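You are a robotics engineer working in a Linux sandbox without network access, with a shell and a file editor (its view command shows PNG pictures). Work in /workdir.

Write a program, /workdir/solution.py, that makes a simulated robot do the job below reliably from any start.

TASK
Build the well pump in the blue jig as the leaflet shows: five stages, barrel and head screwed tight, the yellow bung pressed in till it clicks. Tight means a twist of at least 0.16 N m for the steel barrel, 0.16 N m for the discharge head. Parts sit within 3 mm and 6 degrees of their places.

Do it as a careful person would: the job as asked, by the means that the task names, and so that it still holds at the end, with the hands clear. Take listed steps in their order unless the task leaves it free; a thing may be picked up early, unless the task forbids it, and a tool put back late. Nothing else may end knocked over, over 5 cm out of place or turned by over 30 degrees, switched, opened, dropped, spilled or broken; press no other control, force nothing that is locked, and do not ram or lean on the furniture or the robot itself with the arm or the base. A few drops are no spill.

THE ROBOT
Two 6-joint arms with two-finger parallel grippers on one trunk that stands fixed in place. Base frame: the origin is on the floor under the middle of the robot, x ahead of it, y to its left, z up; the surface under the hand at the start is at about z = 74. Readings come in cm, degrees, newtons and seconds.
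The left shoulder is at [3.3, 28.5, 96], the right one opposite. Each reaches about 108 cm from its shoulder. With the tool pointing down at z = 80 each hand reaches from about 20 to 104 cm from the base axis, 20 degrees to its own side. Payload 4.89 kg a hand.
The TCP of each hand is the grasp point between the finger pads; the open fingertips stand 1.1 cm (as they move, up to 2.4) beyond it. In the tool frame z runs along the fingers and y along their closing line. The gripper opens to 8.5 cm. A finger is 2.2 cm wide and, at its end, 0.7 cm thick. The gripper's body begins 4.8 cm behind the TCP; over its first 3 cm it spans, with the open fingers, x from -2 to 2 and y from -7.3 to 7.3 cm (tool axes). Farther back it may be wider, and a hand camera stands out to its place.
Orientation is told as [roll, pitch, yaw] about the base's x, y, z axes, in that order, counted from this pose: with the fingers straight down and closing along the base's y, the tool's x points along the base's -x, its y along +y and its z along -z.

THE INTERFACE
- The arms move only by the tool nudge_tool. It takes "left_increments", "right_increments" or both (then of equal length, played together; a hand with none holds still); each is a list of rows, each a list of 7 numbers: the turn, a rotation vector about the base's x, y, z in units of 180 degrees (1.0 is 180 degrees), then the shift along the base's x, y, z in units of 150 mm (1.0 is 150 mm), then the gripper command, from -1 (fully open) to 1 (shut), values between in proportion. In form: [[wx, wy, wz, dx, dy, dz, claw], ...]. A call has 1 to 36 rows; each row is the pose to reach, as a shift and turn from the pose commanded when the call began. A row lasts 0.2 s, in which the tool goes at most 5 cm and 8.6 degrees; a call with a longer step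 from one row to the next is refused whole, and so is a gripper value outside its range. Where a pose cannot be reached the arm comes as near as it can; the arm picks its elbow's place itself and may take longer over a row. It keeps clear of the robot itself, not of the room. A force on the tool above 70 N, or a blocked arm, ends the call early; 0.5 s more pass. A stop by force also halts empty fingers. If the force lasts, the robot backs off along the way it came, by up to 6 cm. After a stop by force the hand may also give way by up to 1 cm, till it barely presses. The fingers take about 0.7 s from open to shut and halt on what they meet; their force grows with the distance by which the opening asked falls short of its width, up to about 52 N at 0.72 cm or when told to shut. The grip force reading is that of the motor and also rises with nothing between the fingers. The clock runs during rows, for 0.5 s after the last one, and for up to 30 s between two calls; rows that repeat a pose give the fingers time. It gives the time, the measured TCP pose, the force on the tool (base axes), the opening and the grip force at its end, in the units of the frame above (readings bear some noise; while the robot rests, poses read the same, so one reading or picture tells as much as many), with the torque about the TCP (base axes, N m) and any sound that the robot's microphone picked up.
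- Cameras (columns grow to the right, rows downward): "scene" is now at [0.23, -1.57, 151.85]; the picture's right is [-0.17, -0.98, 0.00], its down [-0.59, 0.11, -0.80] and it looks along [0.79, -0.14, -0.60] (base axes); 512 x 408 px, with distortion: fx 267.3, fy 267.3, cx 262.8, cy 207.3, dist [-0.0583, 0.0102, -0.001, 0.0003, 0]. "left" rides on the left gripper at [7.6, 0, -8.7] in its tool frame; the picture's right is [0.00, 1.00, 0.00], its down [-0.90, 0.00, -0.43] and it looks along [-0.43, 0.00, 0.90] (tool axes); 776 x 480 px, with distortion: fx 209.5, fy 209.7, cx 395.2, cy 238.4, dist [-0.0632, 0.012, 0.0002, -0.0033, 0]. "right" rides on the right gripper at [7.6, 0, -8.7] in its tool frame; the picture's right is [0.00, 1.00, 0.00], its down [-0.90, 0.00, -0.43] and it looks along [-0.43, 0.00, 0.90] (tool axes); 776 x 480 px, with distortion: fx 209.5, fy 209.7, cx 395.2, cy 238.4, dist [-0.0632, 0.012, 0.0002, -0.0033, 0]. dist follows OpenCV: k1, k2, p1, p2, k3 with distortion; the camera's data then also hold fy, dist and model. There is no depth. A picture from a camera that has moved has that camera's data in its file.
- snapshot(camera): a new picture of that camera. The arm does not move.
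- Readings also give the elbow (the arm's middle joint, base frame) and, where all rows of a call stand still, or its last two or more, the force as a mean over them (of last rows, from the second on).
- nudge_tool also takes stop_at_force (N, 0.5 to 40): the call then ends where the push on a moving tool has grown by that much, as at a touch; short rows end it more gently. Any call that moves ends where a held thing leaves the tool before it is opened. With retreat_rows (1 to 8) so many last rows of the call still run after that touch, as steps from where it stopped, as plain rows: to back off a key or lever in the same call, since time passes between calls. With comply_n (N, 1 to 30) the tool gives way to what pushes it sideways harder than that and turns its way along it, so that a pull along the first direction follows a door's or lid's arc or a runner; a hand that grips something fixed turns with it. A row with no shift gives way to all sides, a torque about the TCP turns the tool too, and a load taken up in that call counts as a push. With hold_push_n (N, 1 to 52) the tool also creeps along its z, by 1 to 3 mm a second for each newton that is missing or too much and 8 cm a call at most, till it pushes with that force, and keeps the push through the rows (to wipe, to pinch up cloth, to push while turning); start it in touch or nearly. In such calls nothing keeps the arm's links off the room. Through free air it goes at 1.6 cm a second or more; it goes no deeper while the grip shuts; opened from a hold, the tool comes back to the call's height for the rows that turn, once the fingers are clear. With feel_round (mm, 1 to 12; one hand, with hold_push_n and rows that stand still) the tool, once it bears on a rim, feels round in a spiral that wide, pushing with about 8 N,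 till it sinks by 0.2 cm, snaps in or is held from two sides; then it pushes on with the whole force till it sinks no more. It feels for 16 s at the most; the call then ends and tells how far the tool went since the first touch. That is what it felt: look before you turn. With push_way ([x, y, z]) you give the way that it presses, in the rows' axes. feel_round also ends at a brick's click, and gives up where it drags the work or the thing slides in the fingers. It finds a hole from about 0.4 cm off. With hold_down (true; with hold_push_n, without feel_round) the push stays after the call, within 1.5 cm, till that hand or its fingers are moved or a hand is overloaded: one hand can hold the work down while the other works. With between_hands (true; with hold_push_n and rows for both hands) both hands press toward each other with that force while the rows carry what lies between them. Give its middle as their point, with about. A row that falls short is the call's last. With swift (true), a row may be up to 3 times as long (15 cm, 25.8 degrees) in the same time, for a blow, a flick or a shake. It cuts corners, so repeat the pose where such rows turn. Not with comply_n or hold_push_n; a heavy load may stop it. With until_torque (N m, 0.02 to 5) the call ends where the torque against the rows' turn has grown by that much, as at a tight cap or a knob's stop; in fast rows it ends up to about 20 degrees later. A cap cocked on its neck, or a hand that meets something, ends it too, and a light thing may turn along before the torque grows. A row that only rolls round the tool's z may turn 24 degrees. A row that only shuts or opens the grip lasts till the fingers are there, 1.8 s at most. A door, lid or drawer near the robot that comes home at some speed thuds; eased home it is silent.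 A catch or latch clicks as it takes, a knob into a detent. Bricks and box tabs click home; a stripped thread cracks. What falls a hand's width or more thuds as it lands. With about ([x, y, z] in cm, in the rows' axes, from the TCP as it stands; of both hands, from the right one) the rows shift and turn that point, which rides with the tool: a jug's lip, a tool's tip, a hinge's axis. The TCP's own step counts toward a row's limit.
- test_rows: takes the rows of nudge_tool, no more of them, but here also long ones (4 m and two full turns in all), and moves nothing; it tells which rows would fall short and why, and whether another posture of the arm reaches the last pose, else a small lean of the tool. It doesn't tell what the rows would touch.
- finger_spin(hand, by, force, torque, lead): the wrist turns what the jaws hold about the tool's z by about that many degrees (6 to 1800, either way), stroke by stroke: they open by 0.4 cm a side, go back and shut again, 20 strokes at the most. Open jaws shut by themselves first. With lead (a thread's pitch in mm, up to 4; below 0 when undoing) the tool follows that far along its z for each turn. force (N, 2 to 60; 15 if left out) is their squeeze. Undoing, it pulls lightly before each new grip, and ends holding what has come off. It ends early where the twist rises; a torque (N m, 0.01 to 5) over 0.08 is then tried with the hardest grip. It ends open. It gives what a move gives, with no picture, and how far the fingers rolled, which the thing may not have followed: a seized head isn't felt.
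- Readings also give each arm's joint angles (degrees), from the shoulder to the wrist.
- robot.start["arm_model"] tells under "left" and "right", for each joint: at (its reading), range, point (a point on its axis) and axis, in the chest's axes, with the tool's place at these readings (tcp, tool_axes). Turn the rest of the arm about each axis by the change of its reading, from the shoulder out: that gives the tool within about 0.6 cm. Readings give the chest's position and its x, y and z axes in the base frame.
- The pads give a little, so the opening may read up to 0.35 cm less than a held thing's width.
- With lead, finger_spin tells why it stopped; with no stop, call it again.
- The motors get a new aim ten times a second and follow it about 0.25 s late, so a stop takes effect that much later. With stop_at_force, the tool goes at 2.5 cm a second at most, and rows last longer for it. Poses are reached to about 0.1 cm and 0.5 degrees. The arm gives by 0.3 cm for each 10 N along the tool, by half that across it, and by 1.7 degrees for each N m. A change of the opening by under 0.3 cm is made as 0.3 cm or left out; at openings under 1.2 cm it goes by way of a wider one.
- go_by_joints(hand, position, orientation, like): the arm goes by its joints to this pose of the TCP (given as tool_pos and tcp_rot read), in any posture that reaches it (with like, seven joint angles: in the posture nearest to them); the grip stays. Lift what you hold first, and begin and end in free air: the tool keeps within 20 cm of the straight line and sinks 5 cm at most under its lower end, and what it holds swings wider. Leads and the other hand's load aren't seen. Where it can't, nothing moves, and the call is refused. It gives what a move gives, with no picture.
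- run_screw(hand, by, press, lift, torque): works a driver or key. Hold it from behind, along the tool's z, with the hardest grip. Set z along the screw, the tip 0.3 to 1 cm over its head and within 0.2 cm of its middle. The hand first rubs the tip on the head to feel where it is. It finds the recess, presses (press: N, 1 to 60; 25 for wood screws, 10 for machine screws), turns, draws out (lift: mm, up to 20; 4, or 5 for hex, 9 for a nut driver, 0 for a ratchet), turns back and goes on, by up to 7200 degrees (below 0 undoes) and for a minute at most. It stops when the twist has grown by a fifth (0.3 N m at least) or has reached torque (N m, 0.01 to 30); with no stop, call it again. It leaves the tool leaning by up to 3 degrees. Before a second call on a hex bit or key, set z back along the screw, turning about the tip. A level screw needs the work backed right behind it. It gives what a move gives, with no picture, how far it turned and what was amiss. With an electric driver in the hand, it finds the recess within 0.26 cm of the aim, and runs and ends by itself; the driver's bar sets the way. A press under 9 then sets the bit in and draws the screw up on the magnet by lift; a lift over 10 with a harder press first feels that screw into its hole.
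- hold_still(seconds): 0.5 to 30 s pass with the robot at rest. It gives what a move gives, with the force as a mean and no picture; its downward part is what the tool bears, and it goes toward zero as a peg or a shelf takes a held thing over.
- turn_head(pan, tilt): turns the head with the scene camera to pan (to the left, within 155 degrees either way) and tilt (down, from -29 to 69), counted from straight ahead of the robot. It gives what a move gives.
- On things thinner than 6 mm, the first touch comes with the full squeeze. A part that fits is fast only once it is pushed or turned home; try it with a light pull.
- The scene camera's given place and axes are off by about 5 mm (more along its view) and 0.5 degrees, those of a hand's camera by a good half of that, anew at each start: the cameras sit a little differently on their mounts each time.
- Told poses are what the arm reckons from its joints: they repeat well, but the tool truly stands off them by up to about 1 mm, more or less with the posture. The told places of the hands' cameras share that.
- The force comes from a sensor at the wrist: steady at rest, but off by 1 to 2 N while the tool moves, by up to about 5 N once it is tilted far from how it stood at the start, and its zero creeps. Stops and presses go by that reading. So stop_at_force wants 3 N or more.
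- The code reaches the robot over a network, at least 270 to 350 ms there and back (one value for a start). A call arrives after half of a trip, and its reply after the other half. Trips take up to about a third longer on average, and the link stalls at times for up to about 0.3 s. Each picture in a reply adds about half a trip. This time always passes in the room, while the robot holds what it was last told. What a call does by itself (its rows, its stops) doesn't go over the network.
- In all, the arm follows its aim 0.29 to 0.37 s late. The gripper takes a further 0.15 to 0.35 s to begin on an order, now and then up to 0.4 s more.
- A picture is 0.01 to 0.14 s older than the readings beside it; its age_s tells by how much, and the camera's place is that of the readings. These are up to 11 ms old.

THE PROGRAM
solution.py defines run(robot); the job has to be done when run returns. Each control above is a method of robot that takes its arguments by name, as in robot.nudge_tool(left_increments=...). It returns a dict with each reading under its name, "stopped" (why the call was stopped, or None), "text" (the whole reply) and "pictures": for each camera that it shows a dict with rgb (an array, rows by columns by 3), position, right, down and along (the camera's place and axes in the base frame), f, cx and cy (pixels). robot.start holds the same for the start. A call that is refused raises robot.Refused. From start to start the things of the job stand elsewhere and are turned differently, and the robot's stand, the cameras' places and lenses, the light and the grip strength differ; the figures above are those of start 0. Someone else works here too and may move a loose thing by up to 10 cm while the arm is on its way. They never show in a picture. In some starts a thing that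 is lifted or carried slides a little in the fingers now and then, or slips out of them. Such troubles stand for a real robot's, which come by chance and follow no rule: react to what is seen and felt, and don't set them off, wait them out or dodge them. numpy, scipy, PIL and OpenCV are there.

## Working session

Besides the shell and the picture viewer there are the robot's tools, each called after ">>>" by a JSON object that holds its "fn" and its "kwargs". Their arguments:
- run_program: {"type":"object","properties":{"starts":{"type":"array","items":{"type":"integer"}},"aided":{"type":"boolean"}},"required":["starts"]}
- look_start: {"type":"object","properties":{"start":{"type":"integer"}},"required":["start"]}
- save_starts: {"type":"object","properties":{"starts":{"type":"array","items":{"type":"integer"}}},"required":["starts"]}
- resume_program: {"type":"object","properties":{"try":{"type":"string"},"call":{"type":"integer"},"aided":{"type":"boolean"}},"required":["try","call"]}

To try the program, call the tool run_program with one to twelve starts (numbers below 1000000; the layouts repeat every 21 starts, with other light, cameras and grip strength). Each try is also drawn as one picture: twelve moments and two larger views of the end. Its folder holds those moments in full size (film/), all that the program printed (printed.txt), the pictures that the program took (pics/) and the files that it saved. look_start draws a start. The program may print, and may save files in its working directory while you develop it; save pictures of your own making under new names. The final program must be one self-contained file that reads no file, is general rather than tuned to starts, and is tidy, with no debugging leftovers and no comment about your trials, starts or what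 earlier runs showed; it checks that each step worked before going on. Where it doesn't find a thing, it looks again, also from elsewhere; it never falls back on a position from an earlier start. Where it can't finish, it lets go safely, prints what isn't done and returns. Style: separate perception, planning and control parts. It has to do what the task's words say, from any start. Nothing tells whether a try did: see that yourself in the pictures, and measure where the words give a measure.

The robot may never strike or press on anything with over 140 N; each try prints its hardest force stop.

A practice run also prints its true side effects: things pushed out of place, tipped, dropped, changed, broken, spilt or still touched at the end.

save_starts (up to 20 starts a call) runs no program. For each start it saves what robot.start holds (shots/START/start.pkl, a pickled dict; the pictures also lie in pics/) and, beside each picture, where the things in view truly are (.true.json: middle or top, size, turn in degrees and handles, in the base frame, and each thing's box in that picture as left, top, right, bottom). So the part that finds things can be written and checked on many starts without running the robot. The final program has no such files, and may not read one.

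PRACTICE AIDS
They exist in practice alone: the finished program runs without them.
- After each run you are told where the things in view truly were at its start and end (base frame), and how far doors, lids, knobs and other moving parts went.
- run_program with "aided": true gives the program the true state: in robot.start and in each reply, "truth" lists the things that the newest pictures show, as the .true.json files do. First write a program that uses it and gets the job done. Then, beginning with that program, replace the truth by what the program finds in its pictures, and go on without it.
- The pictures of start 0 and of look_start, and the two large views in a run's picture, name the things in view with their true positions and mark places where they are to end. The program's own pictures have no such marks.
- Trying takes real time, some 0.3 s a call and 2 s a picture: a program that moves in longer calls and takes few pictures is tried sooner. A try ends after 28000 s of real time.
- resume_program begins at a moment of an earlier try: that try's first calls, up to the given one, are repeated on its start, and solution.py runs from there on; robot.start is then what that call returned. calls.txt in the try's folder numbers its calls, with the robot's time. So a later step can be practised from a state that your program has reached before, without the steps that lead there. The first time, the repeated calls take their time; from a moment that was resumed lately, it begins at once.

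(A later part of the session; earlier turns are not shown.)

>>> {"fn": "run_program", "kwargs": {"starts": [105,106,107,108,109,110,111,112,113,114], "aided": true}}

```text
start 105: the program ran to its end; ended at 1527 s after 859 calls; force stops 0; side effects: wp spring on the floor; picture: runs/023_start105/film.png
truly, at the start (base frame, cm): suction housing middle [81.4, 21.5, 76.6], turned -124.0 degrees; strainer band middle [81.3, -25.9, 75.0], turned 156.0 degrees; pump shaft middle [94.5, 20.0, 81.4], turned -90.0 degrees; stage impeller middle [103.3, 24.0, 74.8], turned 178.0 degrees; stage diffuser middle [71.8, -13.0, 75.0], turned 26.0 degrees; stage impeller middle [87.4, 44.8, 74.8], turned -8.0 degrees; stage diffuser middle [66.6, -34.1, 75.0], turned -56.0 degrees; stage impeller middle [82.4, 33.4, 74.8], turned -172.0 degrees; stage diffuser middle [68.3, -46.3, 75.0], turned -163.0 degrees; stage impeller middle [91.2, -15.6, 74.8], turned 88.0 degrees; stage diffuser middle [68.8, -22.2, 75.0], turned -116.0 degrees; stage impeller middle [104.3, 34.7, 74.8], turned -39.0 degrees; stage diffuser middle [79.0, -36.2, 75.0], turned -157.0 degrees; bronze bush middle [74.6, 11.4, 74.7], turned 11.0 degrees; valve seat middle [74.5, 2.5, 75.0], turned -2.0 degrees; valve poppet middle [72.8, 32.6, 74.9], turned -143.0 degrees
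truly, at the end (base frame, cm): suction housing middle [86.0, -5.0, 77.6], turned -90.0 degrees; strainer band middle [86.0, -5.0, 77.6], turned 160.0 degrees; stage diffuser middle [86.1, -5.1, 86.0], turned 27.0 degrees; stage diffuser middle [86.0, -5.1, 81.0], turned -38.0 degrees; stage diffuser middle [86.1, -5.1, 82.7], turned -134.0 degrees; stage diffuser middle [86.1, -5.1, 84.3], turned -108.0 degrees; stage diffuser middle [86.2, -5.0, 87.7], turned -137.0 degrees; valve seat middle [86.2, -5.0, 89.5], turned -3.0 degrees; valve poppet middle [86.2, -5.0, 90.6], turned -166.0 degrees; steel barrel middle [93.1, -27.1, 77.0], turned 104.0 degrees; discharge head middle [81.0, -19.3, 76.2], turned 103.0 degrees; transit bung middle [89.1, -51.3, 75.0], turned -36.0 degrees
Looking for a part: the suction housing has slipped out of the fingers.
Looking for a part: the impeller has slipped out of the fingers.
Looking for a part: the valve spring has slipped out of the fingers.
STOPPED 858 16 the valve spring was not found

start 106: the program ran to its end; ended at 1480 s after 837 calls; force stops 0; side effects: none; picture: runs/023_start106/film.png
truly, at the start (base frame, cm): suction housing middle [88.2, -9.5, 76.6], turned 162.0 degrees; strainer band middle [77.8, -6.0, 75.0], turned -147.0 degrees; pump shaft middle [94.5, 30.0, 81.4], turned -90.0 degrees; stage impeller middle [72.1, 17.5, 74.8], turned -35.0 degrees; stage diffuser middle [68.1, -4.4, 75.0], turned -135.0 degrees; stage impeller middle [85.3, 22.4, 74.8], turned -180.0 degrees; stage diffuser middle [76.7, -19.3, 75.0], turned -57.0 degrees; stage impeller middle [80.7, 31.0, 74.8], turned -9.0 degrees; stage diffuser middle [85.7, -40.8, 75.0], turned -53.0 degrees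; stage impeller middle [95.3, 48.1, 74.8], turned -29.0 degrees; stage diffuser middle [65.3, -18.2, 75.0], turned -158.0 degrees; stage impeller middle [90.1, 37.2, 74.8], turned -159.0 degrees; stage diffuser middle [70.2, -33.3, 75.0], turned 79.0 degrees; bronze bush middle [65.3, 24.4, 74.7], turned 164.0 degrees; valve seat middle [96.7, 19.4, 75.0], turned 52.0 degrees; valve poppet middle [103.9, 38.2, 74.9], turned 111.0 degrees
truly, at the end (base frame, cm): suction housing middle [86.0, 5.0, 77.6], turned 180.0 degrees; strainer band middle [86.0, 5.0, 77.6], turned -140.0 degrees; pump shaft middle [86.1, 5.0, 83.3], turned -124.0 degrees; stage diffuser middle [86.2, 5.1, 84.4], turned -136.0 degrees; stage diffuser middle [82.3, -4.5, 75.0], turned -46.0 degrees; stage diffuser middle [86.2, 5.1, 86.1], turned -24.0 degrees; stage impeller middle [86.2, 5.1, 87.8], turned -66.0 degrees; stage diffuser middle [86.1, 5.1, 81.0], turned -148.0 degrees; stage diffuser middle [86.1, 5.1, 82.7], turned 102.0 degrees; bronze bush middle [65.3, 24.4, 74.7], turned 164.0 degrees; valve seat middle [96.7, 19.4, 75.0], turned 52.0 degrees; valve poppet middle [103.9, 38.2, 74.9], turned 111.0 degrees; valve spring middle [74.9, 41.5, 74.8], turned -147.0 degrees; steel barrel middle [87.1, -28.8, 77.0], turned -101.0 degrees; discharge head middle [71.0, 8.4, 76.2], turned -63.0 degrees; transit bung middle [103.1, -18.3, 75.0], turned -12.0 degrees
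Looking for a part: the strainer band has slipped out of the fingers.
Looking for a part: the strainer band has slipped out of the fingers.
work 1 0.54>0.47
Looking for a part: the diffuser has slipped out of the fingers.
STOPPED 836 12 the diffuser could not be taken up

start 107: the program ran to its end; ended at 1732 s after 977 calls; force stops 0; side effects: none; picture: runs/023_start107/film.png
truly, at the start (base frame, cm): suction housing middle [88.6, 15.7, 76.6], turned -175.0 degrees; strainer band middle [75.3, 3.6, 75.0], turned -91.0 degrees; pump shaft middle [94.5, 25.0, 81.4], turned -90.0 degrees; stage impeller middle [77.0, 12.4, 74.8], turned -60.0 degrees; stage diffuser middle [86.7, -26.0, 75.0], turned -155.0 degrees; stage impeller middle [72.5, -3.9, 74.8], turned -180.0 degrees; stage diffuser middle [72.4, -39.7, 75.0], turned -24.0 degrees; stage impeller middle [94.8, 40.2, 74.8], turned 85.0 degrees; stage diffuser middle [77.7, -21.3, 75.0], turned -92.0 degrees; stage impeller middle [72.5, 31.5, 74.8], turned 88.0 degrees; stage diffuser middle [89.8, -34.7, 75.0], turned 97.0 degrees; stage impeller middle [83.9, 48.1, 74.8], turned -74.0 degrees; stage diffuser middle [99.6, -25.6, 75.0], turned -85.0 degrees; bronze bush middle [97.9, 45.7, 74.7], turned -150.0 degrees; valve seat middle [83.9, 30.6, 75.0], turned -94.0 degrees; valve poppet middle [67.9, 21.4, 74.9], turned 80.0 degrees
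truly, at the end (base frame, cm): suction housing middle [86.0, 0.0, 77.6], turned 180.0 degrees; strainer band middle [86.0, 0.1, 77.6], turned -106.0 degrees; stage diffuser middle [86.1, 0.0, 86.1], turned -139.0 degrees; stage diffuser middle [86.0, 0.0, 81.0], turned 1.0 degrees; stage diffuser middle [86.0, 0.0, 82.7], turned -83.0 degrees; stage diffuser middle [86.0, 0.0, 84.4], turned 120.0 degrees; stage diffuser middle [86.1, 0.0, 87.8], turned -69.0 degrees; bronze bush middle [84.8, 11.4, 74.7], turned 85.0 degrees; valve seat middle [83.9, 30.6, 75.0], turned -94.0 degrees; valve poppet middle [67.9, 21.4, 74.9], turned 80.0 degrees; valve spring middle [101.5, 14.0, 74.8], turned -36.0 degrees; steel barrel middle [98.4, -5.6, 77.0], turned -130.0 degrees; discharge head middle [87.5, -16.8, 76.2], turned 91.0 degrees; transit bung middle [66.4, -24.7, 75.0], turned -19.0 degrees
Looking for a part: the pump shaft has slipped out of the fingers.
Looking for a part: the bronze bush has slipped out of the fingers.
STOPPED 976 13 the bronze bush could not be taken up

start 108: the program ran to its end; ended at 2393 s after 1243 calls; force stops 0; side effects: none; picture: runs/023_start108/film.png
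truly, at the start (base frame, cm): suction housing middle [78.8, 18.3, 76.6], turned 82.0 degrees; strainer band middle [97.6, -11.5, 75.0], turned 82.0 degrees; pump shaft middle [94.5, 25.0, 81.4], turned -90.0 degrees; stage impeller middle [65.2, -10.2, 74.8], turned -12.0 degrees; stage diffuser middle [84.0, -27.4, 75.0], turned 18.0 degrees; stage impeller middle [68.6, 37.1, 74.8], turned -124.0 degrees; stage diffuser middle [66.6, -37.3, 75.0], turned -45.0 degrees; stage impeller middle [75.8, 28.5, 74.8], turned 4.0 degrees; stage diffuser middle [67.3, 3.5, 75.0], turned 173.0 degrees; stage impeller middle [89.8, 19.8, 74.8], turned -88.0 degrees; stage diffuser middle [87.6, -37.0, 75.0], turned -122.0 degrees; stage impeller middle [78.1, 9.1, 74.8], turned 77.0 degrees; stage diffuser middle [68.0, -24.3, 75.0], turned 0.0 degrees; bronze bush middle [73.7, 2.8, 74.7], turned -105.0 degrees; valve seat middle [96.3, 12.4, 75.0], turned -10.0 degrees; valve poppet middle [88.6, 12.6, 74.9], turned 53.0 degrees
truly, at the end (base frame, cm): suction housing middle [86.0, 0.0, 77.6], turned 89.0 degrees; strainer band middle [86.1, 0.0, 77.6], turned 82.0 degrees; valve poppet middle [86.1, 0.0, 90.6], turned 38.0 degrees; valve spring middle [86.2, 0.0, 91.0], turned 44.0 degrees; steel barrel middle [86.0, 0.0, 84.8], turned -124.0 degrees; discharge head middle [86.0, 0.0, 92.0], turned 90.0 degrees; transit bung middle [86.0, 0.0, 94.5], turned 86.0 degrees
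Looking for a part: the pump shaft has slipped out of the fingers.
Looking for a part: the valve seat has slipped out of the fingers.
work 17 10.49>10.41
The steel barrel is tightened with 0.55 N m after 3.01 turns.
Looking for a part: the discharge head has slipped out of the fingers.
The discharge head is tightened with 0.65 N m after 3.00 turns.
BUILT

start 109: the program ran to its end; ended at 2121 s after 1125 calls; force stops 0; side effects: none; picture: runs/023_start109/film.png
truly, at the start (base frame, cm): suction housing middle [95.9, 4.3, 76.6], turned 89.0 degrees; strainer band middle [66.9, 8.8, 75.0], turned 39.0 degrees; pump shaft middle [94.5, 30.0, 81.4], turned -90.0 degrees; stage impeller middle [81.7, -12.3, 74.8], turned -103.0 degrees; stage diffuser middle [98.2, -39.8, 75.0], turned -161.0 degrees; stage impeller middle [85.1, 47.9, 74.8], turned 12.0 degrees; stage diffuser middle [72.5, -16.8, 75.0], turned -94.0 degrees; stage impeller middle [67.9, 28.5, 74.8], turned 23.0 degrees; stage diffuser middle [65.9, -41.5, 75.0], turned -41.0 degrees; stage impeller middle [81.0, 33.8, 74.8], turned -136.0 degrees; stage diffuser middle [66.8, -7.9, 75.0], turned -115.0 degrees; stage impeller middle [73.7, 44.8, 74.8], turned 144.0 degrees; stage diffuser middle [85.9, -24.8, 75.0], turned -37.0 degrees; bronze bush middle [77.5, 18.8, 74.7], turned -30.0 degrees; valve seat middle [85.0, 21.8, 75.0], turned -31.0 degrees; valve poppet middle [95.0, 15.9, 74.9], turned -32.0 degrees
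truly, at the end (base frame, cm): suction housing middle [86.0, 5.0, 77.6], turned 89.0 degrees; strainer band middle [86.1, 4.9, 77.6], turned 42.0 degrees; valve poppet middle [85.9, 4.9, 90.6], turned -43.0 degrees; valve spring middle [85.9, 4.9, 91.0], turned 54.0 degrees; steel barrel middle [86.0, 5.0, 84.8], turned -5.0 degrees; discharge head middle [86.0, 5.0, 92.0], turned 93.0 degrees; transit bung middle [86.0, 5.0, 94.5], turned -163.0 degrees
Looking for a part: the diffuser has slipped out of the fingers.
Looking for a part: the steel barrel has slipped out of the fingers.
work 17 10.38>-0.03
The steel barrel is tightened with 0.54 N m after 3.00 turns.
The discharge head is tightened with 0.62 N m after 3.00 turns.
Looking for a part: the yellow bung has slipped out of the fingers.
BUILT

start 110: the program ran to its end; ended at 2178 s after 1143 calls; force stops 0; side effects: none; picture: runs/023_start110/film.png
truly, at the start (base frame, cm): suction housing middle [96.2, 37.0, 76.6], turned 7.0 degrees; strainer band middle [68.1, -9.2, 75.0], turned 67.0 degrees; pump shaft middle [94.5, 25.0, 81.4], turned -90.0 degrees; stage impeller middle [74.6, -0.3, 74.8], turned -101.0 degrees; stage diffuser middle [96.0, -2.9, 75.0], turned -116.0 degrees; stage impeller middle [104.4, 29.9, 74.8], turned 98.0 degrees; stage diffuser middle [105.2, -25.3, 75.0], turned 137.0 degrees; stage impeller middle [76.2, 10.1, 74.8], turned -27.0 degrees; stage diffuser middle [83.4, -13.2, 75.0], turned -28.0 degrees; stage impeller middle [85.3, 33.5, 74.8], turned 95.0 degrees; stage diffuser middle [66.1, 2.4, 75.0], turned -77.0 degrees; stage impeller middle [66.6, 30.0, 74.8], turned 21.0 degrees; stage diffuser middle [92.4, -31.3, 75.0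], turned 77.0 degrees; bronze bush middle [69.6, 37.4, 74.7], turned -92.0 degrees; valve seat middle [87.6, 17.7, 75.0], turned 105.0 degrees; valve poppet middle [65.4, 44.6, 74.9], turned -160.0 degrees
truly, at the end (base frame, cm): suction housing middle [86.0, 0.0, 77.6], turned -1.0 degrees; strainer band middle [86.1, 0.1, 77.6], turned 66.0 degrees; stage diffuser middle [85.9, 0.0, 87.7], turned -129.0 degrees; stage diffuser middle [86.0, 0.0, 86.0], turned 154.0 degrees; stage diffuser middle [86.0, 0.0, 82.7], turned -22.0 degrees; stage diffuser middle [86.0, 0.0, 81.0], turned -73.0 degrees; stage diffuser middle [85.9, 0.0, 84.3], turned 97.0 degrees; valve seat middle [85.9, 0.0, 89.5], turned 76.0 degrees; valve poppet middle [85.8, 0.0, 90.6], turned 169.0 degrees; valve spring middle [85.8, 0.0, 91.0], turned -49.0 degrees; steel barrel middle [86.0, 0.0, 84.8], turned -103.0 degrees; discharge head middle [86.0, 0.0, 92.0], turned -45.0 degrees; transit bung middle [86.0, 0.0, 94.5], turned -89.0 degrees
Looking for a part: the impeller has slipped out of the fingers.
Looking for a part: the valve spring has slipped out of the fingers.
Looking for a part: the steel barrel has slipped out of the fingers.
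The steel barrel does not meet its thread.
The steel barrel is tightened with 0.55 N m after 3.01 turns.
The discharge head is tightened with 0.63 N m after 3.01 turns.
BUILT

start 111: the program ran to its end; ended at 1274 s after 716 calls; force stops 0; side effects: none; picture: runs/023_start111/film.png
truly, at the start (base frame, cm): suction housing middle [90.1, 1.5, 76.6], turned 17.0 degrees; strainer band middle [78.1, -26.9, 75.0], turned 140.0 degrees; pump shaft middle [94.5, 15.0, 81.4], turned -90.0 degrees; stage impeller middle [75.4, 25.5, 74.8], turned 161.0 degrees; stage diffuser middle [67.3, -22.5, 75.0], turned 113.0 degrees; stage impeller middle [85.1, 24.3, 74.8], turned 147.0 degrees; stage diffuser middle [89.9, -29.8, 75.0], turned -41.0 degrees; stage impeller middle [97.7, 33.5, 74.8], turned 164.0 degrees; stage diffuser middle [100.7, -30.4, 75.0], turned -94.0 degrees; stage impeller middle [84.2, 36.3, 74.8], turned 37.0 degrees; stage diffuser middle [71.3, -40.3, 75.0], turned 115.0 degrees; stage impeller middle [70.8, 9.8, 74.8], turned -79.0 degrees; stage diffuser middle [94.9, -47.9, 75.0], turned 120.0 degrees; bronze bush middle [79.9, 1.6, 74.7], turned 48.0 degrees; valve seat middle [95.5, -19.5, 75.0], turned 102.0 degrees; valve poppet middle [78.4, 7.3, 74.9], turned 174.0 degrees
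truly, at the end (base frame, cm): suction housing middle [86.0, -10.0, 77.6], turned 0.0 degrees; strainer band middle [86.1, -10.0, 77.6], turned 149.0 degrees; stage diffuser middle [86.1, -10.0, 81.0], turned 117.0 degrees; stage diffuser middle [86.0, -10.0, 84.4], turned -27.0 degrees; stage diffuser middle [86.1, -10.0, 87.8], turned -79.0 degrees; stage diffuser middle [86.1, -10.0, 82.7], turned 151.0 degrees; stage diffuser middle [86.0, -10.0, 86.1], turned 146.0 degrees; bronze bush middle [80.3, 22.1, 74.7], turned -145.0 degrees; valve seat middle [95.5, -19.5, 75.0], turned 102.0 degrees; valve poppet middle [78.4, 7.3, 74.9], turned 174.0 degrees; valve spring middle [65.0, 24.1, 74.8], turned -44.0 degrees; steel barrel middle [73.1, -58.6, 77.0], turned 130.0 degrees; discharge head middle [74.4, -10.9, 76.2], turned 107.0 degrees; transit bung middle [80.9, -39.6, 75.0], turned -18.0 degrees
Looking for a part: the diffuser has slipped out of the fingers.
Looking for a part: the bronze bush has slipped out of the fingers.
STOPPED 715 13 no way to take the bronze bush

start 112: the program ran to its end; ended at 1766 s after 977 calls; force stops 0; side effects: none; picture: runs/023_start112/film.png
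truly, at the start (base frame, cm): suction housing middle [85.1, -12.1, 76.6], turned -7.0 degrees; strainer band middle [76.5, -17.6, 75.0], turned -79.0 degrees; pump shaft middle [94.5, 25.0, 81.4], turned -90.0 degrees; stage impeller middle [80.7, 18.6, 74.8], turned 4.0 degrees; stage diffuser middle [97.0, -4.7, 75.0], turned 111.0 degrees; stage impeller middle [88.7, 36.4, 74.8], turned 4.0 degrees; stage diffuser middle [98.6, -22.7, 75.0], turned 66.0 degrees; stage impeller middle [111.2, 26.8, 74.8], turned 64.0 degrees; stage diffuser middle [73.4, -0.3, 75.0], turned -140.0 degrees; stage impeller middle [72.5, 33.8, 74.8], turned 113.0 degrees; stage diffuser middle [73.4, -36.5, 75.0], turned -98.0 degrees; stage impeller middle [81.1, 29.6, 74.8], turned -157.0 degrees; stage diffuser middle [77.8, -27.8, 75.0], turned -176.0 degrees; bronze bush middle [66.2, 41.2, 74.7], turned -179.0 degrees; valve seat middle [66.8, 10.5, 75.0], turned -141.0 degrees; valve poppet middle [93.8, 42.7, 74.9], turned -100.0 degrees
truly, at the end (base frame, cm): suction housing middle [86.0, 0.0, 77.6], turned 0.0 degrees; strainer band middle [86.1, 0.1, 77.6], turned -111.0 degrees; stage diffuser middle [86.0, 0.0, 86.0], turned 100.0 degrees; stage diffuser middle [86.0, 0.0, 87.7], turned 90.0 degrees; stage diffuser middle [86.0, 0.0, 84.3], turned -144.0 degrees; stage diffuser middle [86.0, 0.0, 81.0], turned -76.0 degrees; stage diffuser middle [86.0, 0.0, 82.7], turned -160.0 degrees; valve seat middle [86.0, 0.0, 89.5], turned -142.0 degrees; valve poppet middle [86.0, 0.0, 90.6], turned -47.0 degrees; valve spring middle [85.9, 0.1, 91.0], turned -147.0 degrees; steel barrel middle [80.2, 17.9, 77.0], turned -26.0 degrees; discharge head middle [67.6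, -18.3, 76.2], turned -5.0 degrees; transit bung middle [84.9, -43.0, 75.0], turned 117.0 degrees
Looking for a part: the strainer band has slipped out of the fingers.
Looking for a part: the impeller has slipped out of the fingers.
Looking for a part: the valve poppet has slipped out of the fingers.
The steel barrel does not meet its thread.
STOPPED 976 17 the steel barrel could not be taken up

start 113: the program ran to its end; ended at 1628 s after 934 calls; force stops 0; side effects: none; picture: runs/023_start113/film.png
truly, at the start (base frame, cm): suction housing middle [76.1, 17.6, 76.6], turned 8.0 degrees; strainer band middle [101.6, -36.3, 75.0], turned -179.0 degrees; pump shaft middle [94.5, 30.0, 81.4], turned -90.0 degrees; stage impeller middle [66.4, 16.2, 74.8], turned 42.0 degrees; stage diffuser middle [68.3, -10.5, 75.0], turned -171.0 degrees; stage impeller middle [76.2, 25.4, 74.8], turned 85.0 degrees; stage diffuser middle [94.2, -9.7, 75.0], turned -115.0 degrees; stage impeller middle [65.8, 44.8, 74.8], turned 123.0 degrees; stage diffuser middle [78.9, -30.0, 75.0], turned -99.0 degrees; stage impeller middle [64.8, 24.7, 74.8], turned 73.0 degrees; stage diffuser middle [67.4, -31.1, 75.0], turned 127.0 degrees; stage impeller middle [91.7, 52.1, 74.8], turned 38.0 degrees; stage diffuser middle [92.1, -31.4, 75.0], turned 26.0 degrees; bronze bush middle [89.8, 35.8, 74.7], turned -48.0 degrees; valve seat middle [99.2, 16.1, 75.0], turned 136.0 degrees; valve poppet middle [78.7, 43.9, 74.9], turned 86.0 degrees
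truly, at the end (base frame, cm): suction housing middle [86.0, 5.0, 77.6], turned 0.0 degrees; strainer band middle [86.1, 5.0, 77.6], turned -151.0 degrees; stage diffuser middle [86.2, 5.0, 86.0], turned -174.0 degrees; stage diffuser middle [86.1, 5.0, 87.7], turned -140.0 degrees; stage diffuser middle [86.1, 5.0, 82.7], turned -78.0 degrees; stage diffuser middle [86.1, 5.0, 81.0], turned 147.0 degrees; stage diffuser middle [86.1, 5.0, 84.3], turned 51.0 degrees; valve seat middle [86.1, 5.1, 89.5], turned 126.0 degrees; valve poppet middle [86.2, 5.0, 90.6], turned 60.0 degrees; valve spring middle [105.2, 17.8, 75.7], turned -1.0 degrees; steel barrel middle [77.8, -20.3, 77.0], turned -101.0 degrees; discharge head middle [76.9, -3.8, 76.2], turned -24.0 degrees; transit bung middle [93.0, -18.2, 75.0], turned 72.0 degrees
Looking for a part: the suction housing has slipped out of the fingers.
Looking for a part: the diffuser has slipped out of the fingers.
Looking for a part: the valve spring has slipped out of the fingers.
STOPPED 931 16 the valve spring was not found

start 114: the program ran to its end; ended at 829 s after 445 calls; force stops 0; side effects: none; picture: runs/023_start114/film.png
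truly, at the start (base frame, cm): suction housing middle [96.1, 13.2, 76.6], turned 19.0 degrees; strainer band middle [70.7, 9.7, 75.0], turned 85.0 degrees; pump shaft middle [94.5, 25.0, 81.4], turned -90.0 degrees; stage impeller middle [99.0, -0.1, 74.8], turned -115.0 degrees; stage diffuser middle [68.8, -24.8, 75.0], turned 6.0 degrees; stage impeller middle [78.3, 47.4, 74.8], turned -63.0 degrees; stage diffuser middle [77.1, -24.2, 75.0], turned -102.0 degrees; stage impeller middle [83.5, 12.7, 74.8], turned -63.0 degrees; stage diffuser middle [74.7, -8.9, 75.0], turned -43.0 degrees; stage impeller middle [70.2, 17.1, 74.8], turned -106.0 degrees; stage diffuser middle [88.1, -53.0, 75.0], turned 149.0 degrees; stage impeller middle [86.4, 39.4, 74.8], turned -65.0 degrees; stage diffuser middle [83.9, -36.2, 75.0], turned 152.0 degrees; bronze bush middle [74.9, 28.0, 74.7], turned -134.0 degrees; valve seat middle [97.5, -16.7, 75.0], turned -63.0 degrees; valve poppet middle [84.4, 30.9, 74.9], turned -5.0 degrees
truly, at the end (base frame, cm): suction housing middle [86.0, -0.1, 77.6], turned 0.0 degrees; strainer band middle [86.0, 0.0, 77.6], turned 84.0 degrees; pump shaft middle [86.0, 0.0, 83.2], turned -103.0 degrees; stage impeller middle [99.0, -0.1, 74.8], turned -115.0 degrees; stage diffuser middle [86.0, -0.1, 81.0], turned 19.0 degrees; stage impeller middle [86.0, 0.0, 82.8], turned -43.0 degrees; stage diffuser middle [86.0, 0.0, 82.7], turned -85.0 degrees; stage impeller middle [100.5, 31.9, 74.8], turned 124.0 degrees; stage diffuser middle [74.7, -8.9, 75.0], turned -43.0 degrees; stage diffuser middle [88.1, -53.0, 75.0], turned 149.0 degrees; stage impeller middle [86.4, 39.4, 74.8], turned -65.0 degrees; stage diffuser middle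 [83.9, -36.2, 75.0], turned 152.0 degrees; valve seat middle [97.5, -16.7, 75.0], turned -63.0 degrees; valve poppet middle [84.4, 30.9, 74.9], turned -5.0 degrees; valve spring middle [78.5, 35.6, 74.8], turned 94.0 degrees; steel barrel middle [99.1, -34.8, 77.0], turned -88.0 degrees
Looking for a part: the impeller has slipped out of the fingers.
STOPPED 444 7 the impeller could not be taken up
```

```bash
cd /workdir; for s in 105 106 107 111 112 113 114; do echo == $s; grep -E "^(INJECTED|SEARCH|PUT|HELD)" runs/023_start$s/log.txt | tail -9 | cut -c1-230; done
```

```text
== 105
INJECTED impeller [82.01  4.18 91.2 ] tilt 0
SEARCH 480 impeller r20 0s [('impeller', [80.0, 4.6, 74.8], 0, 83, 0.85, 'S')] gone [] [([80.2, 4.7, 74.8], -176.0, 0, 74.0)]
SEARCH 493 impeller r9 0s [('impeller', [80.0, 4.6, 74.8], 0, 16, 0.85, 'S')] gone [] [([80.2, 4.7, 74.8], -176.0, 0, 74.0)]
INJECTED valve spring [82.57  4.3  92.6 ] tilt 0
SEARCH 768 valve spring r20 1s [] gone [] [([881.4, 75.9, 1.7], 112.0, 90, -0.2)]
SEARCH 822 valve spring r20 1s [] gone [] []
SEARCH 833 valve spring r20 1s [] gone [] []
SEARCH 843 valve spring r20 1s [] gone [] []
SEARCH 858 valve spring r20 1s [] gone [] []
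== 106
INJECTED strainer band [82.74 -4.48 81.23] tilt 0
SEARCH 147 strainer band r20 0s [('strainer band', [84.4, -5.0, 75.0], 0, 143, 0.93, 'S')] gone [] [([84.4, -5.1, 75.0], -151.0, 0, 74.0)]
SEARCH 160 strainer band r9 0s [('strainer band', [84.4, -5.0, 75.0], 0, 78, 0.9, 'S')] gone [] [([84.4, -5.1, 75.0], -151.0, 0, 74.0)]
PUT strainer band lean 35 [(array([ 90.13, -12.21,  75.  ]), 0)]
INJECTED diffuser [82.69 -4.41 80.54] tilt 0
SEARCH 584 diffuser r20 0s [('diffuser', [82.3, -4.5, 75.0], 0, -112, 0.6, 'S')] gone [] [([82.3, -4.5, 75.0], -46.0, 0, 74.0)]
SEARCH 596 diffuser r9 0s [('diffuser', [82.3, -4.5, 75.0], 0, -51, 0.68, 'S')] gone [] [([82.3, -4.5, 75.0], -46.0, 0, 74.0)]
== 107
SEARCH 231 pump shaft r20 1s [('pump shaft', [84.1, 18.4, 74.7], 92, -57, 0.71, 'T')] gone [] [([84.2, 18.2, 74.8], -147.0, 93, 73.4)]
SEARCH 242 pump shaft r9 1s [('pump shaft', [84.1, 18.2, 74.7], 92, -57, 0.7, 'T')] gone [] [([84.2, 18.2, 74.8], -147.0, 93, 73.4)]
PUT pump shaft lean 120 [(array([84.13, 18.21, 74.73]), 92)]
SEARCH 267 pump shaft r20 0s [('pump shaft', [83.9, 18.3, 81.0], 0, -53, 0.57, 'S')] gone [] [([83.9, 18.2, 81.0], -150.0, 0, 74.0)]
SEARCH 277 pump shaft r9 0s [('pump shaft', [83.9, 18.3, 81.0], 0, -125, 0.74, 'S')] gone [] [([83.9, 18.2, 81.0], -150.0, 0, 74.0)]
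PUT pump shaft lean 66 [(array([83.92, 18.27, 81.  ]), 0)]
INJECTED bronze bush [82.2   9.28 91.26] tilt 0
SEARCH 705 bronze bush r20 0s [('bronze bush', [84.7, 11.4, 74.7], 0, 120, 0.76, 'S')] gone [] [([84.8, 11.4, 74.7], 85.0, 180, 74.0)]
SEARCH 717 bronze bush r9 0s [('bronze bush', [84.7, 11.4, 74.7], 0, 88, 0.52, 'S')] gone [] [([84.8, 11.4, 74.7], 85.0, 180, 74.0)]
== 111
INJECTED bronze bush [83.17 -0.43 77.27] tilt 0
SEARCH 626 bronze bush r20 1s [('bronze bush', [85.6, 0.4, 74.7], 0, 177, 0.76, 'T')] gone [] [([85.6, 0.4, 74.7], 96.0, 90, 73.7)]
SEARCH 639 bronze bush r9 1s [('bronze bush', [85.7, 0.4, 74.8], 90, 10, 0.76, 'T')] gone [] [([85.6, 0.4, 74.7], 96.0, 90, 73.7)]
SEARCH 664 bronze bush r20 0s [('bronze bush', [80.0, 22.0, 74.7], 0, 94, 0.69, 'S')] gone [] [([80.0, 22.0, 74.7], -77.0, 180, 74.0)]
SEARCH 675 bronze bush r9 1s [('bronze bush', [80.0, 21.8, 74.8], 90, 12, 0.61, 'T')] gone [] [([80.0, 22.0, 74.7], -77.0, 180, 74.0)]
PUT bronze bush lean 60 [(array([80.01, 21.81, 74.75]), 90)]
SEARCH 702 bronze bush r20 1s [('bronze bush', [95.5, 14.2, 74.8], 90, 8, 0.49, 'T')] gone [] [([80.3, 22.1, 74.7], -145.0, 90, 73.7)]
SEARCH 715 bronze bush r9 1s [('bronze bush', [95.0, 14.2, 75.3], 57, -176, 0.49, 'T')] gone [] [([80.3, 22.1, 74.7], -145.0, 90, 73.7)]
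PUT bronze bush lean 60 [(array([95.  , 14.18, 75.31]), 57)]
== 112
SEARCH 582 impeller r9 0s [('impeller', [81.6, 11.6, 74.8], 0, -42, 0.95, 'S')] gone [] [([81.6, 11.8, 74.8], -5.0, 0, 74.0)]
INJECTED valve poppet [83.99  4.58 91.49] tilt 0
SEARCH 752 valve poppet r20 1s [('valve poppet', [92.4, 19.4, 75.0], 180, -33, 0.57, 'T')] gone [] [([92.2, 19.2, 74.9], -100.0, 180, 74.0)]
SEARCH 766 valve poppet r9 1s [('valve poppet', [92.0, 19.3, 75.0], 180, 78, 0.87, 'T')] gone [] [([92.2, 19.2, 74.9], -100.0, 180, 74.0)]
SEARCH 801 valve poppet r20 0s [('valve poppet', [74.0, 15.9, 74.9], 0, -133, 0.96, 'S')] gone [] [([74.0, 16.0, 74.9], -40.0, 0, 74.0)]
SEARCH 813 valve poppet r9 0s [('valve poppet', [74.0, 15.9, 74.9], 0, -108, 0.98, 'S')] gone [] [([74.0, 16.0, 74.9], -40.0, 0, 74.0)]
PUT valve poppet lean 35 [(array([74.  , 15.9 , 74.95]), 0)]
PUT steel barrel lean 60 [(array([ 94.04, -31.99,  80.1 ]), 0)]
PUT steel barrel lean 138 [(array([80.02, 17.95, 77.  ]), 90)]
== 113
INJECTED diffuser [84.25  0.03 91.19] tilt 0
SEARCH 642 diffuser r20 1s [('diffuser', [82.1, -9.9, 75.0], 180, -146, 0.65, 'T')] gone [] [([82.1, -9.9, 75.0], -131.0, 0, 74.0)]
SEARCH 656 diffuser r9 1s [('diffuser', [82.1, -10.0, 75.0], 0, 64, 0.55, 'S')] gone [] [([82.1, -9.9, 75.0], -131.0, 0, 74.0)]
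INJECTED valve spring [84.39  8.6  92.61] tilt 0
SEARCH 839 valve spring r20 1s [] gone [] []
SEARCH 892 valve spring r20 1s [] gone [] [([105.2, 17.8, 75.7], -1.0, 90, 73.7)]
SEARCH 903 valve spring r20 1s [] gone [] [([105.2, 17.8, 75.7], -1.0, 90, 73.7)]
SEARCH 917 valve spring r20 1s [] gone [] [([105.2, 17.8, 75.7], -1.0, 90, 73.7)]
SEARCH 931 valve spring r20 1s [] gone [] [([105.2, 17.8, 75.7], -1.0, 90, 73.7)]
== 114
INJECTED impeller [86.07 -0.1  90.7 ] tilt 0
```

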